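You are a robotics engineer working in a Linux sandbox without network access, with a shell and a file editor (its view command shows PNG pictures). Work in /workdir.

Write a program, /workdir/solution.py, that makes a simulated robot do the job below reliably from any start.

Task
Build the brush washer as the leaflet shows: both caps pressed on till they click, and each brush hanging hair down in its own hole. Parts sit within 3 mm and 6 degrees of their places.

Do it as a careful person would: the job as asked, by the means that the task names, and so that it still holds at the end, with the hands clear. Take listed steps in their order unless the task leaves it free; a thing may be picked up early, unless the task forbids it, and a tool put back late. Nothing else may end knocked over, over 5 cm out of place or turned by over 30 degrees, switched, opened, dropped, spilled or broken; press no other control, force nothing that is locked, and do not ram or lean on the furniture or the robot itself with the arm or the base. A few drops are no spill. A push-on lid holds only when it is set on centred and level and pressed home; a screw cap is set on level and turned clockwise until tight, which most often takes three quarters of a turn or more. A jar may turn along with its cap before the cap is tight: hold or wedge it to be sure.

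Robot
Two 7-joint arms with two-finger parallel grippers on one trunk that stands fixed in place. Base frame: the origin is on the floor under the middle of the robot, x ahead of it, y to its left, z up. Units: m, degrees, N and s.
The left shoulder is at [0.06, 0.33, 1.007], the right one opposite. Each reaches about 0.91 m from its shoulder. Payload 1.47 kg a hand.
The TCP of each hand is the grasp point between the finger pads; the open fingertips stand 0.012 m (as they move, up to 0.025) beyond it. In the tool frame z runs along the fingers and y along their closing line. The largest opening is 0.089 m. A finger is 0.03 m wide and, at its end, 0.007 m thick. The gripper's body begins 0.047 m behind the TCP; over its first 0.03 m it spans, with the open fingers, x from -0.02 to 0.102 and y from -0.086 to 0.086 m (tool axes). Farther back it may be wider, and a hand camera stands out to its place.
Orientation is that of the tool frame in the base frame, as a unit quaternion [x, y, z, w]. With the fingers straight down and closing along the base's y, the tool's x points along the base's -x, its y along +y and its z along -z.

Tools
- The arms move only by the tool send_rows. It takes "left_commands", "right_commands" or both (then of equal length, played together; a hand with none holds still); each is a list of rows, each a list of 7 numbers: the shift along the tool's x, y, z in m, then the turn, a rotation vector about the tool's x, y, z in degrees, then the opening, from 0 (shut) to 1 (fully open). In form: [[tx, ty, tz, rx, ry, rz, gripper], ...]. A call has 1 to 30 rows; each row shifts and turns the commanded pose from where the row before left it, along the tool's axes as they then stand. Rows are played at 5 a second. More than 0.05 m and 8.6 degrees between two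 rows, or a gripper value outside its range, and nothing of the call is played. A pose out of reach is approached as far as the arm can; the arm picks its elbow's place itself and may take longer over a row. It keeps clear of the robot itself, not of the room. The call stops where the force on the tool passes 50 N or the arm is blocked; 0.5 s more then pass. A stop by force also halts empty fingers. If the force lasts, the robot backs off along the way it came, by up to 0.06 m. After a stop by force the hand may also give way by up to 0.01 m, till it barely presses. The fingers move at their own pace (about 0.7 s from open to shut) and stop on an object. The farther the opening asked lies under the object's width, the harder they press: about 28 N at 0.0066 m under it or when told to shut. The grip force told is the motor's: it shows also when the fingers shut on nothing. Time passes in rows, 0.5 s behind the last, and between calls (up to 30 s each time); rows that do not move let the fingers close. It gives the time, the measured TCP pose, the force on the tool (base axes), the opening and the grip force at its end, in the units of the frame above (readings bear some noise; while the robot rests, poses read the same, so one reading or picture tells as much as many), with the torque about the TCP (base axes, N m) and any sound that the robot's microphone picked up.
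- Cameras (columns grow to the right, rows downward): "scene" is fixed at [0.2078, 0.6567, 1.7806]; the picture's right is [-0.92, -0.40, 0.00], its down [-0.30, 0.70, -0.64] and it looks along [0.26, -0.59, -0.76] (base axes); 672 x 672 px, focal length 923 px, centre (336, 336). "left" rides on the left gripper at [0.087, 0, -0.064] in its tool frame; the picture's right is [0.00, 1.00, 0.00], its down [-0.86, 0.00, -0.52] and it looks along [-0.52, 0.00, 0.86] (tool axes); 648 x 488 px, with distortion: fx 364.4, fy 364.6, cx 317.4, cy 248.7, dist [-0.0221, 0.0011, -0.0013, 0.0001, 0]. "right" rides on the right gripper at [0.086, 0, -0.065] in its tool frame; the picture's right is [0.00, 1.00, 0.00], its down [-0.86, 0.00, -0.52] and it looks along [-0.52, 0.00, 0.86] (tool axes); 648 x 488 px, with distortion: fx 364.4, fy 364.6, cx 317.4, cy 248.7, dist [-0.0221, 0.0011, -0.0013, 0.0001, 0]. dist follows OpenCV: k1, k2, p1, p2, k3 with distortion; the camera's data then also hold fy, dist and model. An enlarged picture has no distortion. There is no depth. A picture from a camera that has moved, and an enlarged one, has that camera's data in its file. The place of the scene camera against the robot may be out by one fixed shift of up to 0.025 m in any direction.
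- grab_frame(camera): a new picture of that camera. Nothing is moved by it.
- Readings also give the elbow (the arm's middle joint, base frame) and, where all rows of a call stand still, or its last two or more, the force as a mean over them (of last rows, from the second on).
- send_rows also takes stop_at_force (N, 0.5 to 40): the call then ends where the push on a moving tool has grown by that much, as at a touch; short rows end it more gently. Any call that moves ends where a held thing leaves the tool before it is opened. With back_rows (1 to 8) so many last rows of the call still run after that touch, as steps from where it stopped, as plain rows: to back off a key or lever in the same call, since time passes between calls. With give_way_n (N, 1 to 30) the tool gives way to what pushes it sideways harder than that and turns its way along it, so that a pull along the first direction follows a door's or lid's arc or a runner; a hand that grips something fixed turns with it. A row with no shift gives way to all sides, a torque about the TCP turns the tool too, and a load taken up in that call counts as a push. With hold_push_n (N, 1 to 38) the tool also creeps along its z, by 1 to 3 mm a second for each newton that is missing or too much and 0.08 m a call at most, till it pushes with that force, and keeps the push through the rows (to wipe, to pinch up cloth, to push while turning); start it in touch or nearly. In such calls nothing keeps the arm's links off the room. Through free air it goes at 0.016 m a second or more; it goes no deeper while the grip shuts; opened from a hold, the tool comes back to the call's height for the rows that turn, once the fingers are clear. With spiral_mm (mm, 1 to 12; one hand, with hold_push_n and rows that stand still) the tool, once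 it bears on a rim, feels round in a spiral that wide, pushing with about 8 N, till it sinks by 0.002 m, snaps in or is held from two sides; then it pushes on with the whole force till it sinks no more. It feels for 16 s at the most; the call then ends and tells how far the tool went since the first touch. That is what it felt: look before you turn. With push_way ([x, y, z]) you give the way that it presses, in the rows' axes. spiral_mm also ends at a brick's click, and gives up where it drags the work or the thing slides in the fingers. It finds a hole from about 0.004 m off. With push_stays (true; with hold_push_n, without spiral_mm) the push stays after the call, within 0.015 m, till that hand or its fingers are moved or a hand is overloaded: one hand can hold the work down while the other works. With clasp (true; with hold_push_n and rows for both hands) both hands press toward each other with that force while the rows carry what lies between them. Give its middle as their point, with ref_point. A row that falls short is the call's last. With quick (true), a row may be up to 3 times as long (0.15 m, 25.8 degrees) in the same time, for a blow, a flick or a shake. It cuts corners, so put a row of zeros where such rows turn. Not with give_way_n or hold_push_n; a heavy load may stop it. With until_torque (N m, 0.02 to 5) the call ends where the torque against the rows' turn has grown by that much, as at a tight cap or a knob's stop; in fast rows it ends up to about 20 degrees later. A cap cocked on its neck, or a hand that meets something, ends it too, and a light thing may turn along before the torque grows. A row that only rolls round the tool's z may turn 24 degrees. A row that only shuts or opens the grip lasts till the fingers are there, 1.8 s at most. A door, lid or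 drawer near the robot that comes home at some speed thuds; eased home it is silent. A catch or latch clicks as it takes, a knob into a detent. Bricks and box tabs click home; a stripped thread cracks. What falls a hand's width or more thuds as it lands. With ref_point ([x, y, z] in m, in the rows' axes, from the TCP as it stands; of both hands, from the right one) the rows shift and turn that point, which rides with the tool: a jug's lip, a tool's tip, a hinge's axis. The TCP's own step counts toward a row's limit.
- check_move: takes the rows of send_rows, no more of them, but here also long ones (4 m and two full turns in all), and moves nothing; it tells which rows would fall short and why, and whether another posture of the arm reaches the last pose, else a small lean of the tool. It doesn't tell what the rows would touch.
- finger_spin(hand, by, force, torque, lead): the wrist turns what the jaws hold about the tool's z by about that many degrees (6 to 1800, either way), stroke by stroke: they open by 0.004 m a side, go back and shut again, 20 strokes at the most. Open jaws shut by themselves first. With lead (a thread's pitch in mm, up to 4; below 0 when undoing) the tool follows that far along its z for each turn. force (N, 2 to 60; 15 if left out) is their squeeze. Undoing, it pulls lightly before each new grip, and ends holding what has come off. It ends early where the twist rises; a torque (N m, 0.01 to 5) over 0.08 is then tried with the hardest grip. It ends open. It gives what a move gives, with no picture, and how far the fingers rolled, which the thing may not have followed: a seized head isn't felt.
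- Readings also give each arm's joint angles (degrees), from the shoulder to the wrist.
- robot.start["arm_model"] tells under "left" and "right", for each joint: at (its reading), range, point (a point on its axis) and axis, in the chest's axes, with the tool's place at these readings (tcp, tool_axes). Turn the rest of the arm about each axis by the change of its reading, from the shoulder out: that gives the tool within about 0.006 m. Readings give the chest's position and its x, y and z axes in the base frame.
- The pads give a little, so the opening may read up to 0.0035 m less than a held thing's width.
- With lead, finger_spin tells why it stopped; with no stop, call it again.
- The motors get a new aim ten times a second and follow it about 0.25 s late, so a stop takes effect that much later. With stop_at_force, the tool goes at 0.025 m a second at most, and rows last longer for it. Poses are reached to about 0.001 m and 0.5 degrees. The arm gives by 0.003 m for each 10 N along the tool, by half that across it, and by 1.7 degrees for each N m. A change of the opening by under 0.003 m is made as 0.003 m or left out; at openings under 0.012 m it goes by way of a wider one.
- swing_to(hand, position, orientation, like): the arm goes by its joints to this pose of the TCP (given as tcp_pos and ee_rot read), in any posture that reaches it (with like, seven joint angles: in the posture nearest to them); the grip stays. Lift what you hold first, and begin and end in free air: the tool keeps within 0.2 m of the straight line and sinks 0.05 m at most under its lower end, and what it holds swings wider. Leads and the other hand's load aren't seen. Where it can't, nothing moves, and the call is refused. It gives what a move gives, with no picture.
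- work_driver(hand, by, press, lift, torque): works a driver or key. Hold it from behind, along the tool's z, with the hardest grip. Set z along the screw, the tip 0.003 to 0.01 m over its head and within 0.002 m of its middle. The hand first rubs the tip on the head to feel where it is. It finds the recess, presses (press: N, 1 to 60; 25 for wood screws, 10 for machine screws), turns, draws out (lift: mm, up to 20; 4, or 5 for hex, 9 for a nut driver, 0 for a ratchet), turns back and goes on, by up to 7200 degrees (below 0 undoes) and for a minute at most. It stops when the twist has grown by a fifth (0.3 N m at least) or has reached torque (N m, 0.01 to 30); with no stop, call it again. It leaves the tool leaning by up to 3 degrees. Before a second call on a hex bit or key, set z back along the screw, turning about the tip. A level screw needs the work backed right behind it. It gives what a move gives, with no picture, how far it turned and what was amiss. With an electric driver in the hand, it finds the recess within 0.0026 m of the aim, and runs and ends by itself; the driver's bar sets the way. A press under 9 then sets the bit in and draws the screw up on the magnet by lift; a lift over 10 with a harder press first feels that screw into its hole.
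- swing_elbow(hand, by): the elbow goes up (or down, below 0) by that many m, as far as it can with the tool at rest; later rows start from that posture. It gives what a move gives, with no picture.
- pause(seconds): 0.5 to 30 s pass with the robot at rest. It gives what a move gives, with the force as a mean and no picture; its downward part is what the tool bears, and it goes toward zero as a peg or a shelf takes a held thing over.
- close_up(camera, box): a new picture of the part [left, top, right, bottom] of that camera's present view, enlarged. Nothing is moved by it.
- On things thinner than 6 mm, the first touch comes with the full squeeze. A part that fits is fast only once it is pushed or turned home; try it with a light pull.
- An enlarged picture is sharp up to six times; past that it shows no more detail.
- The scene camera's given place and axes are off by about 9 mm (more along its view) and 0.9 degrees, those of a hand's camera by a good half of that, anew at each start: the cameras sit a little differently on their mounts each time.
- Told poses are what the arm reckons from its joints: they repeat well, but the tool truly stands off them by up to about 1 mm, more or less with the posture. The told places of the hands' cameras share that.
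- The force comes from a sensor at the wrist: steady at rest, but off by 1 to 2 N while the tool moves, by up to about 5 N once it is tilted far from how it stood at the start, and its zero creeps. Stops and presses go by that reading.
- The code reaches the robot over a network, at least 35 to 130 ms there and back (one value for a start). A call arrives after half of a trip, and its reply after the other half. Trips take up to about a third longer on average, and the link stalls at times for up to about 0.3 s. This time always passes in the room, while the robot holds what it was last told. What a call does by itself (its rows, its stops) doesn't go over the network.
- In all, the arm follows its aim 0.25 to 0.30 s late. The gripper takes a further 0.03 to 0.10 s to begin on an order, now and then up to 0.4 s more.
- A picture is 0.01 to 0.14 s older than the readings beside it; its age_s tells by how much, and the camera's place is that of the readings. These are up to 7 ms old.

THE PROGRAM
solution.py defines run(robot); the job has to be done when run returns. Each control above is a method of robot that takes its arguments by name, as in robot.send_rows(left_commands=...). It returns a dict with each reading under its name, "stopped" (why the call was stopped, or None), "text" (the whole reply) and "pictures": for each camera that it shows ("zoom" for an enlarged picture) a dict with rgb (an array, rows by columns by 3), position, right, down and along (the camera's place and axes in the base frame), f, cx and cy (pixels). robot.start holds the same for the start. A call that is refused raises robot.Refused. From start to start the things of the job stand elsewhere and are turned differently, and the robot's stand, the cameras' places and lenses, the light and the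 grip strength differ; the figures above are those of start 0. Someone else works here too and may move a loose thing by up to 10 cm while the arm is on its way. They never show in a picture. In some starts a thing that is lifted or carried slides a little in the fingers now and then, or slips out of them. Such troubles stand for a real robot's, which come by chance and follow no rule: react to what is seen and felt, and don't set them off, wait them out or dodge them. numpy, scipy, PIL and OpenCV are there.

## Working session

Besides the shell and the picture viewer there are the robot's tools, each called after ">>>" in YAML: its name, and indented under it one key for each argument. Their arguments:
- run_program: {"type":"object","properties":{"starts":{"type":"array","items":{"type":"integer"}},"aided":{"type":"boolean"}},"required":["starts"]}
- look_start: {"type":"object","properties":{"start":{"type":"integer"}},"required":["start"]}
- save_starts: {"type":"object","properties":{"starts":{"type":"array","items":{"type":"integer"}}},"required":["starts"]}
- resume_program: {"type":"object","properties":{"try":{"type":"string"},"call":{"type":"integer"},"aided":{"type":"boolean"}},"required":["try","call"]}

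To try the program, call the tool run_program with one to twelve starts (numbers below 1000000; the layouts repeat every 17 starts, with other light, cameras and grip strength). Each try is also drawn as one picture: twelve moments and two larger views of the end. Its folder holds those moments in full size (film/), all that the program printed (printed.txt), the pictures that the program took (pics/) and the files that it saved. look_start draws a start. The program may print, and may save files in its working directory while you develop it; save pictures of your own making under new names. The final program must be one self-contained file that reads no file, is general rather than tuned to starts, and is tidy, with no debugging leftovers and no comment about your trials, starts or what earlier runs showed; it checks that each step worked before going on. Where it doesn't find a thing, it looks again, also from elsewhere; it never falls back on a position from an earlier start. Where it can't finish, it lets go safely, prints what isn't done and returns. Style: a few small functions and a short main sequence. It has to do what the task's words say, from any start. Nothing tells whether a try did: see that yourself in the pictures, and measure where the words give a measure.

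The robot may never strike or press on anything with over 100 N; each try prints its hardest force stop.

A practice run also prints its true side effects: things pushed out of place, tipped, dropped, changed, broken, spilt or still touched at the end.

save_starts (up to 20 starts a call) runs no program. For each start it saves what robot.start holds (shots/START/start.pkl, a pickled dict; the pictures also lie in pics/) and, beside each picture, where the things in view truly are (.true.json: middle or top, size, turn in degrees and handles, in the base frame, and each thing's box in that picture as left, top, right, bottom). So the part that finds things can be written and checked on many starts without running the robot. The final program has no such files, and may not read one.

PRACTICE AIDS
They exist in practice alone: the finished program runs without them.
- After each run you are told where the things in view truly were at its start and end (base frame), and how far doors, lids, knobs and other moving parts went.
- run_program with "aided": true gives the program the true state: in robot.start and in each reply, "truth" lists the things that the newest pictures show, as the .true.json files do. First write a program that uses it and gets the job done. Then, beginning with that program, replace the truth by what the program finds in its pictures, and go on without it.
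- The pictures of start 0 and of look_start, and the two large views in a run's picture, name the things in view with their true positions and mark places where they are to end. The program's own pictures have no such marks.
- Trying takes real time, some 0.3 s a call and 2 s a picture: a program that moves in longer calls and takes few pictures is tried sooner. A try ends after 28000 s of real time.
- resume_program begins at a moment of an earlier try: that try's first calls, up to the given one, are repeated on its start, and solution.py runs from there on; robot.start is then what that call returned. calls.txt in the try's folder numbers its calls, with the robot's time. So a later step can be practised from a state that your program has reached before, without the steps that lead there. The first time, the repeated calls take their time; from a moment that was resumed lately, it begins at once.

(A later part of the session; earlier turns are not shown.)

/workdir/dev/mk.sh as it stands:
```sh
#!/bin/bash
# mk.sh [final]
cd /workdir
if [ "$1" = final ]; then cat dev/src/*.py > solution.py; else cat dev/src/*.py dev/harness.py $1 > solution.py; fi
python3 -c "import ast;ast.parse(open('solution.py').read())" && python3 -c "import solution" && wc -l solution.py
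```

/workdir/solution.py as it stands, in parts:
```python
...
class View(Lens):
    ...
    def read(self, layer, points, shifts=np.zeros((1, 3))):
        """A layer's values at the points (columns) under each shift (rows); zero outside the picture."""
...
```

```bash
cd /workdir && dev/mk.sh final && wc -l solution.py && awk 'length>120' solution.py | wc -l && grep -n -E "open\(|pickle|truth|imwrite|trial|start [0-9]" solution.py; python3 -c "import ast;ast.parse(open('solution.py').read())"; rm -rf dev/src_059; cp -r dev/src dev/src_059; cat solution.py | sed -n 1,420p
```

```text
1257 solution.py
1257 solution.py
0
503:    trials = []
509:        trial = replace(thing, pose=frame)
510:        trials.append((trial, fit(trial, view, others, play.slack, centre)))
511:    return max(trials, key=itemgetter(1))
519:    trials = [snap(guess, view, others, reach, play) for guess in guesses]
520:    best = np.argmax([score * (1 - 0.01 * abs(lift)) for (_, score), lift in zip(trials, play.lifts)])
521:    return max(snap(trials[best][0], view, others, 5 * MM, play), trials[best], key=itemgetter(1))
547:        trial = replace(thing, pose=moved(frame, (*offset[:2], TABLE + 3 * MM)))
548:        pivot = trial.spots[0]
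551:        frames = [moved(trial.pose, 0, (0, 0, yaw), pivot) for yaw in yaws]
552:        scores = scan(trial, view, [], frames, shifts, paint)
709:            trial = moved(tool, shift)
710:            lens = self.lens(trial)
711:            if (self.stretch(trial) < REACH - 0.01 and lens.shows(points, 60).all()
712:                    and in_sight(points, lens, self.bodies(trial)).all() and self.room(trial, things) > 0.008):
713:                return trial
"""Builds the brush washer: pot, sieve, posts, rail, caps and brushes, in the leaflet's order.

Every part is a small solid model. Its pose is found by fitting the model's edges to pictures of the
hand cameras: where it lies, how it sits in the fingers, and where it has to go.
"""
from contextlib import suppress
from dataclasses import dataclass, field, replace
from functools import cached_property, lru_cache
from itertools import pairwise, product
from operator import itemgetter

import cv2
import numpy as np
from scipy.optimize import least_squares
from scipy.spatial.transform import Rotation

MM = 0.001
UP = np.array([0.0, 0.0, 1.0])
TABLE = 0.76


# ---------------------------------------------------------------- poses (4 x 4, metres, degrees)

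def pose(place=(0, 0, 0), axes=np.eye(3)):
    result = np.eye(4)
    result[:3, :3], result[:3, 3] = axes, place
    return result


def turn(*vector):
    return Rotation.from_rotvec(vector, degrees=True).as_matrix()


def angles(axes):
    return Rotation.from_matrix(axes[:3, :3]).as_rotvec(degrees=True)


def put(frame, points):
    return np.asarray(points) @ frame[:3, :3].T + frame[:3, 3]


def moved(frame, shift=(0, 0, 0), rotation=(0, 0, 0), pivot=None):
    """The frame turned about a pivot and then shifted, both along the base's axes."""
    pivot = frame[:3, 3] if pivot is None else pivot
    return pose(pivot + shift, turn(*rotation)) @ pose(-pivot) @ frame


def raised(frame, height):
    return moved(frame, height * UP)


def between(start, end, pace, degrees=8):
    """Poses from start to end, at most so many metres and degrees apart."""
    shift, rotation = end[:3, 3] - start[:3, 3], angles(end @ inverse(start))
    count = int(max(length(shift) / pace, length(rotation) / degrees)) + 1
    return [moved(start, share * shift, share * rotation) for share in np.linspace(0, 1, count + 1)]


def leaning(heading, tilt):
    """Tool axes: fingers down and tilted toward the heading, the camera on the upper side."""
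    return turn(0, 0, heading) @ turn(180, 0, 0) @ turn(0, tilt, 0)


def bearing(vector):
    return np.degrees(np.arctan2(vector[1], vector[0]))


def unit(vectors):
    return vectors / (np.linalg.norm(vectors, axis=-1, keepdims=True) + 1e-12)


inverse = np.linalg.inv
length = np.linalg.norm


# ---------------------------------------------------------------- solid models (given in mm)

def drum(z0, z1, r0, r1=None, x=0, y=0):
    return x, y, z0, z1, r0, r0 if r1 is None else r1, 0, 0


def slab(z0, z1, half_x, half_y, x=0, y=0, corner=0):
    return x, y, z0, z1, corner, corner, half_x - corner, half_y - corner


def lathe(*profile, x=0, y=0):
    """Drums along a profile of (height, radius) pairs."""
    return [drum(a[0], b[0], a[1], b[1], x, y) for a, b in zip(profile, profile[1:]) if b[0] > a[0]]


def rim(block, share, spacing):
    """Points and tangents round a block, at a share of its height."""
    x, y, z0, z1, r0, r1, half_x, half_y = block
    radius, parts = r0 + share * (r1 - r0), []
    for quarter in range(4):
        axes = turn(0, 0, 90 * quarter)[:2, :2]
        a, b = (half_x, half_y) if quarter % 2 == 0 else (half_y, half_x)
        side = spread(2 * b, spacing) * 2 * b - b
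        arc = spread(radius * np.pi / 2, spacing) * np.pi / 2
        out = np.column_stack([np.cos(np.r_[0 * side, arc]), np.sin(np.r_[0 * side, arc])])
        centre = np.column_stack([np.full(len(out), a), np.r_[side, b + 0 * arc]])
        parts.append(np.hstack([(centre + radius * out) @ axes.T + (x, y), out[:, ::-1] * (-1, 1) @ axes.T]))
    flat = np.vstack(parts)
    return np.insert(flat, (2, 4), (z0 + share * (z1 - z0), 0), axis=1)


def flanks(block, eye, spacing):
    """Points and tangents on the two lines where a drum's side turns away from the eye."""
    x, y, z0, z1, r0, r1, half_x, half_y = block
    away = np.hypot(eye[0] - x, eye[1] - y)
    radius = r0 + (r1 - r0) * (eye[2] - z0) / (z1 - z0)
    lines = [np.empty((0, 6))]
    for sign in (1, -1) if half_x == half_y == 0 and abs(radius) < away else ():
        angle = np.arctan2(eye[1] - y, eye[0] - x) + sign * np.arccos(radius / away)
        low, high = (np.array([x + r * np.cos(angle), y + r * np.sin(angle), z]) for r, z in ((r0, z0), (r1, z1)))
        along, sight = high - low, unit(eye - low)
        points = low + spread(length(np.cross(along, sight)), spacing)[:, None] * along
        lines.append(np.hstack([points, np.broadcast_to(unit(along), points.shape)]))
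    return np.vstack(lines)


def spread(size, spacing):
    count = int(round(size / spacing))
    return (np.arange(count) + 0.5) / max(count, 1)


class Shape:
    """Drums and slabs, with others cut out of them; hollows are holes that show no clear edges."""

    def __init__(self, solids, holes=(), hollows=()):
        self.blocks = np.array([*solids, *holes, *hollows], float) * MM
        self.solids, self.drawn = len(solids), len(solids) + len(holes)

    def distance(self, points):
        """About the distance to the surface, below zero inside."""
        x, y, z0, z1, r0, r1, half_x, half_y = self.blocks.T.astype(np.float32)
        px, py, pz = np.moveaxis(np.asarray(points, np.float32)[..., None], -2, 0)
        u, v = abs(px - x) - half_x, abs(py - y) - half_y
        flat = np.hypot(np.maximum(u, 0), np.maximum(v, 0)) + np.minimum(np.maximum(u, v), 0)
        radius = r0 + (r1 - r0) * np.clip((pz - z0) / (z1 - z0), 0, 1)
        each = np.maximum(flat - radius, np.maximum(z0 - pz, pz - z1))
        return np.maximum(each[..., :self.solids].min(-1), -each[..., self.solids:].min(-1, initial=1))

    @cached_property
    def points(self):
        """Points all over the solids' sides."""
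        return np.vstack([rim(block, share, 6 * MM)[:, :3] for block in self.blocks[:self.solids]
                          for share in np.linspace(0, 1, int((block[3] - block[2]) / (8 * MM)) + 2)])

    def edges(self, eye, spacing):
        """Points and tangents of all creases and of the outline seen from the eye."""
        rims = np.vstack([rim(block, share, spacing) for block in self.blocks[:self.drawn] for share in (0, 1)])
        rims = rims[np.unique(rims[:, :3].round(5), axis=0, return_index=True)[1]]
        round_it = np.radians(np.arange(7.5, 360, 15))[:, None, None]
        probes = rims[:, :3] + 0.2 * MM * (np.sin(round_it) * UP + np.cos(round_it) * np.cross(rims[:, 3:], UP))
        bend = abs((self.distance(probes) < 0).mean(0) - 0.5)
        sight = 0.3 * MM * unit(eye - rims[:, :3])
        grazed = self.distance([rims[:, :3] + sight, rims[:, :3] - sight]).min(0) > 0
        rims = rims[((bend > 0.1) | grazed) & (bend < 0.45)]
        lines = np.vstack([rims, *(flanks(block, eye, spacing) for block in self.blocks)])
        lines = lines[abs(self.distance(lines[:, :3])) < 0.1 * MM]
        return lines[:, :3], lines[:, 3:]


@dataclass(eq=False)
class Body:
    shape: Shape
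    pose: np.ndarray = None

    def distance(self, points):
        return self.shape.distance(put(inverse(self.pose), points))

    @property
    def points(self):
        return put(self.pose, self.shape.points)

    @property
    def middle(self):
        return put(self.pose, (self.shape.points.min(0) + self.shape.points.max(0)) / 2)


def gaps(movers, others):
    """The small distances between the movers on one side and the table and the others on the other."""
    found = []
    for mover in movers:
        mine = mover.points
        found.append(mine[:, 2] - TABLE)
        for other in others:
            theirs = other.points
            for body, own, points in ((other, theirs, mine), (mover, mine, theirs)):
                near = ((points > own.min(0) - 0.03) & (points < own.max(0) + 0.03)).all(1)
                found.append(body.distance(points[near]))
    return np.concatenate(found)


# ---------------------------------------------------------------- the parts (mm; origin at the foot, z up)

def both(make, apart=95):
    return [block for side in (-1, 1) for block in make(apart * side)]


BASE = Shape([slab(4.4, 10.4, 119.9, 67.9, corner=3), drum(12, 17.5, 33.7, y=-30), slab(12, 18, 74.8, 20.9, y=36),
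              *both(lambda x: [drum(12, 27.3, 12.35, x=x, y=36)])],
             [drum(12, 17.5, 30.3, y=-30), slab(12, 18, 72.1, 18.2, y=36),
              *both(lambda x: [drum(12, 27.3, 5.2, x=x, y=36)])])
TRAY = Shape([slab(14.5, 16, 120, 100, corner=20.5)], hollows=[slab(14.5, 16, 116.6, 96.6, corner=17.1)])
POT = Shape(lathe((0, 27.5), (1.5, 29), (56, 29)), lathe((4, 26), (55, 26), (56, 27.5)))
SIEVE = Shape([drum(10, 12, 24.3), drum(12, 59, 2), *lathe((59, 7.9), (72, 7.9), (74, 6))],
              [drum(10, 12, 2.8, x=13.5 * np.cos(a), y=13.5 * np.sin(a)) for a in np.arange(6) * np.pi / 3])
POST = Shape(lathe((0, 3.5), (1.5, 5), (14, 5), (14, 7), (138.5, 7), (139, 6.6), (139, 4), (157.5, 4), (159, 2.5)))
RAIL = Shape([slab(0, 10, 108, 15)],
             [drum(0, 10, 7.12, x=x) for x in (-48, 0, 48)] + both(lambda x: [drum(0, 10, 4.63, x=x)]))
CAP = Shape(lathe((0, 10), (13, 10), (16, 7)), lathe((0, 5.25), (1, 4.25), (13, 4.25)))
BRUSH = Shape(lathe((0, 0.4), (10, 3.2), (19, 4.4), (26, 3.9), (26, 4.2), (59, 5), (59, 5.3), (66, 5.9), (110, 5.9),
                    (110, 10.3), (115, 10.3), (115, 5.9), (160, 5.9), (171, 4.4), (172.8, 3.3), (173.7, 1.8), (174, 0)))
CAMERA = Shape([slab(-92, -55, 18, 16, x=88), slab(-125, -80, 20, 6, x=55)])
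ALL_ROUND = range(0, 360, 4)


@lru_cache
def hand_shape(opening):
    """Fingers and gripper body in the tool's frame."""
    half = opening / MM / 2
    tip = np.sqrt(55 ** 2 - (half - 9) ** 2) - 30
    finger = ((-45, 0, 15, 0, 7), (-50, -10, 10, 7, 13), (-58, -40, 12, 2, 20), (-85, -55, 8, 10, 42))
    return Shape([slab(tip + z0, tip + z1, half_x, (y1 - y0) / 2, y=side * (half + (y0 + y1) / 2))
                  for z0, z1, half_x, y0, y1 in finger for side in (-1, 1)]
                 + [slab(-75, -43, 24, 52), slab(-145, -75, 38, 52), slab(-117, -76, 11, 16, x=-46),
                    drum(-185, -145, 50), drum(-290, -185, 70)])


def rest(height=0, lean=0, yaws=(0,)):
    """A way to lie on a floor, and the yaws at which that looks different."""
    return pose(height * MM * UP, turn(0, lean, 0)), yaws


def grip(tilt, own, tool):
    """The pose in the tool's frame of a part whose own point lies at the tool's point."""
    return pose(np.array(tool) * MM, leaning(0, tilt).T) @ pose(-np.array(own) * MM)


def spins(step):
    return [pose(axes=turn(0, 0, angle)) for angle in range(0, 360, step)]


def seat(x, y, z):
    return pose(np.array([x, y, z]) * MM)


@dataclass(eq=False)
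class Thing(Body):
    name: str = ""
    colour: tuple = ()
    painted: tuple = ()         # own points that show this colour
    rests: tuple = ()           # as it is laid out, and then as it may end after a fall
    seat: np.ndarray = field(default_factory=pose)  # its place in the base's frame
    built: bool = False
    fallen: bool = False

    @property
    def spots(self):
        return put(self.pose, np.array(self.painted) * MM)

    def is_under(self, point):
        return (abs(put(inverse(self.pose), point)) < self.shape.points.max(0))[:2].all()


@dataclass(eq=False)
class Part(Thing):
    width: float = 0            # between the shut fingers
    opening: float = 0          # of the fingers on the way to it and away
    grips: tuple = ()
    symmetry: tuple = ()        # turns that leave it the same
    rolls: tuple = (pose(),)    # what the shutting fingers may do to it
    on: tuple = ()              # the things that take it
    stroke: float = 0           # from first meeting them to its place
    mouths: tuple = ((0, 0, 0),)  # own points that meet them
    neck: tuple = (0, 0, 0)     # own point that is centred in them at the end
    origin: np.ndarray = None   # where it was taken from
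    blocked: tuple = ()         # grips in which the fingers did not get down to it
    mishaps: int = 0


def kit():
    """The base, the trays, and the parts in the order in which the leaflet puts them on."""
    base = Thing(BASE, name="base", colour=(65, 73, 79), rests=[rest(yaws=ALL_ROUND)],
                 painted=[(0, 0, 12), *product((-100, 100), (-50, 10), (12,))])
    trays = [Thing(TRAY, name="tray", colour=(128, 131, 130), rests=[rest(yaws=range(0, 180, 3))],
                   painted=[(0, 0, 4), *product((-95, 30, 95), (-80, 0, 88), (4,))]) for _ in range(2)]
    pot = Part(POT, name="pot", colour=(115, 115, 117), painted=[(0, 0, 30), *product((-20, 20), (-20, 20), (54,))],
               rests=[rest(), rest(29, 90, ALL_ROUND)], symmetry=spins(15), width=0.058, opening=0.085,
               grips=[grip(31, (0, 0, 44), (0, 0, 0)), grip(82, (0, 0, 42), (0, 0, 4))],
               seat=seat(0, -30, 12), on=[base], stroke=0.006)
    sieve = Part(SIEVE, name="sieve", colour=(48, 48, 50), painted=[(0, 0, 68)],
                 rests=[rest(yaws=range(0, 60, 15)),
                        *(rest(*way, ALL_ROUND) for way in ((26.6, 105.3), (37, 116), (13, 94), (12, 31)))],
                 symmetry=spins(60), width=0.016, opening=0.034,
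                 grips=[grip(31, (0, 0, 66), (0, 0, 12)), grip(85, (0, 0, 66), (0, 0, 22))],
                 seat=seat(0, -30, 16), on=[pot], stroke=0.052)
    posts = [Part(POST, name="post", colour=(105, 105, 105), painted=[(0, 0, z) for z in (130, 90, 50)],
                  rests=[rest(2), rest(7, 90, ALL_ROUND)], symmetry=spins(15), width=0.014, opening=0.034,
                  grips=[grip(tilt, (0, 0, own), (0, 0, z)) for tilt, own, z in (
                      (33, 119, 10), (46, 119, 10), (60, 119, 10), (80, 119, 22), (80, 80, 22), (70, 119, 24),
                      (87, 55, 20))],
                  seat=seat(x, 36, 14), on=[base], stroke=0.014) for x in (95, -95)]
    rail = Part(RAIL, name="rail", colour=(142, 112, 78), painted=[(x, 0, 10) for x in (24, -24, 72, -72)],
                rests=[rest(yaws=range(0, 180, 3))], symmetry=spins(180), width=0.03, opening=0.04,
                grips=[grip(tilt, (x, 0, 2), (-14, 0, 24.4))
                       for tilt, x in ((20, 20), (20, -48), (32, 20), (32, -48), (10, -72), (32, 72))],
                rolls=[pose(abs(roll) * 0.26 * MM * UP, turn(roll, 0, 0)) for roll in (0, -6, 6)],
                seat=seat(0, 36, 153), on=posts, stroke=0.02, mouths=[(0.095, 0, 0), (-0.095, 0, 0)])
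    caps = [Part(CAP, name="cap", colour=(42, 42, 43), painted=[(0, 0, 10), *product((-5, 5), (-5, 5), (10,))],
                 rests=[rest(), rest(10, 90, ALL_ROUND)], symmetry=spins(15), width=0.02, opening=0.036,
                 grips=[grip(tilt, (0, 0, 5.5), (-12, 0, 22)) for tilt in (45, 33, 80)],
                 seat=post.seat @ seat(0, 0, 149), on=[post], stroke=0.01) for post in posts]
    colours = {"orange": (146, 68, 29), "teal": (32, 86, 86), "pink": (145, 68, 95)}
    brushes = [Part(BRUSH, name=f"{name} brush", colour=colours[name], painted=[(0, 0, z) for z in (100, 75, 130, 160)],
                    rests=[rest(height, lean, ALL_ROUND) for height, lean in ((14, 90), (3.2, 86.3), (21.5, 95.6))],
                    symmetry=spins(10), width=0.012, opening=0.03,
                    grips=[grip(tilt, (0, 0, 134), (0, 0, z)) for tilt, z in ((75, 16), (80, 21))],
                    seat=seat(x, 36, 53), on=[rail], stroke=0.11, neck=(0, 0, 0.105))
               for name, x in zip(colours, (-48, 0, 48))]
    return base, trays, [pot, sieve, *posts, rail, *caps, *brushes]


# ---------------------------------------------------------------- seeing

COMPASS = np.radians(np.arange(0, 180, 15))


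class Lens:
    """Where a camera is, and how it maps points to a picture's pixels."""

    def __init__(self, picture, camera):
        self.camera, self.focal = camera, picture["f"]
        self.centre, self.size = np.array([picture["cx"], picture["cy"]]), np.array(picture["rgb"].shape[1::-1])

    @property
    def eye(self):
        return self.camera[:3, 3]

    def depth(self, points):
        return (points - self.eye) @ self.camera[:3, 2]

    def pixels(self, points):
        local = (points - self.eye) @ self.camera[:3, :3]
        return local[..., :2] / np.maximum(local[..., 2:], 0.01) * self.focal + self.centre

    def shows(self, points, border=4):
        pixels = self.pixels(points)
        return ((pixels > border) & (pixels < self.size - border)).all(-1)


class View(Lens):
    """An undistorted picture, prepared for finding edges and colours."""

    def __init__(self, picture, camera):
        super().__init__(picture, camera)
        self.shade = np.log(cv2.GaussianBlur(picture["rgb"].astype(np.float32), (0, 0), 0.8) + 10)
        self.faint = 3 * np.median(length(np.diff(self.shade, axis=1), axis=2)) + 0.01
        down, right = np.gradient(self.shade, axis=(0, 1))
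        grain = ((right + 1j * down) ** 2).sum(2)
        grain /= abs(grain) + self.faint ** 2
        self.grain = cv2.GaussianBlur(np.dstack([grain.real, grain.imag]), (0, 0), 1.2)

    def read(self, layer, points, shifts=np.zeros((1, 3))):
        """A layer's values at the points (columns) under each shift (rows); zero outside the picture."""
        if not len(shifts) or not len(points):
            return np.zeros((len(shifts), len(points), *layer.shape[2:]))
        if len(shifts) > 30000:
            return np.vstack([self.read(layer, points, half) for half in np.array_split(shifts, 2)])
        x, y, z = (np.float32((points - self.eye) @ axis) + np.float32(shifts @ axis)[:, None]
                   for axis in self.camera[:3, :3].T)
        scale = float(self.focal) / np.maximum(z, 0.01)
        return cv2.remap(layer, x * scale + float(self.centre[0]), y * scale + float(self.centre[1]), cv2.INTER_LINEAR)

    def likeness(self, colour, gloss):
        """How well each pixel matches the colour, which may be brighter or darker by about e to the gloss."""
        shade = np.log(np.float32(colour) + 10)
        light = (self.shade - shade).mean(2)
        tint = length(self.shade - shade - light[..., None], axis=2)
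        return np.exp(-(light / gloss) ** 4 - (tint / (0.2 + 0.3 * shade.std())) ** 4)

    def sample(self, pixels):
        grid = pixels.astype(np.float32).reshape(len(pixels), -1, 2)
        found = cv2.remap(self.shade, grid, None, cv2.INTER_LINEAR, borderMode=cv2.BORDER_REPLICATE)
        return found.reshape(*pixels.shape[:-1], 3)


def in_sight(points, lens, bodies):
    """Which points are in the picture and hidden by none of the bodies."""
    seen, ways, far = lens.shows(points), unit(lens.eye - points), length(lens.eye - points, axis=1)
    for body in bodies:
        rays, gone = np.flatnonzero(seen), np.full(len(points), 0.6 * MM)
        for least in np.geomspace(0.2 * MM, 0.01, 40):
            free = body.distance(points[rays] + ways[rays] * gone[rays, None])
            seen[rays] = free > -0.12 * MM
            gone[rays] += np.maximum(free, least)
            rays = rays[seen[rays] & (gone[rays] < far[rays])]
            if not len(rays):
                break
    return seen


def outline(body, view, others, spacing=7):
    """The body's edge points and tangents that the view shows, so many pixels apart, in its own frame."""
    step = spacing * length(body.points - view.eye, axis=1).min() / view.focal
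    points, tangents = body.shape.edges(put(inverse(body.pose), view.eye), step)
    keep = in_sight(put(body.pose, points), view, [body, *others])
    return points[keep], tangents[keep]


def match(view, points, tangents, reach):
    """For each edge point: its normal across the line of sight, the gap (m) to the picture's edge, a weight."""
    pixels = view.pixels(points)
    along = unit(view.pixels(points + tangents * 1e-4) - pixels)
    across = along[:, ::-1] * (1, -1)
    steps = np.arange(-np.ceil(reach) - 2, np.ceil(reach) + 3)
    grid = (pixels[:, None, None] + across[:, None, None] * steps[:, None, None]
            + along[:, None, None] * np.arange(-2, 3)[:, None])
```

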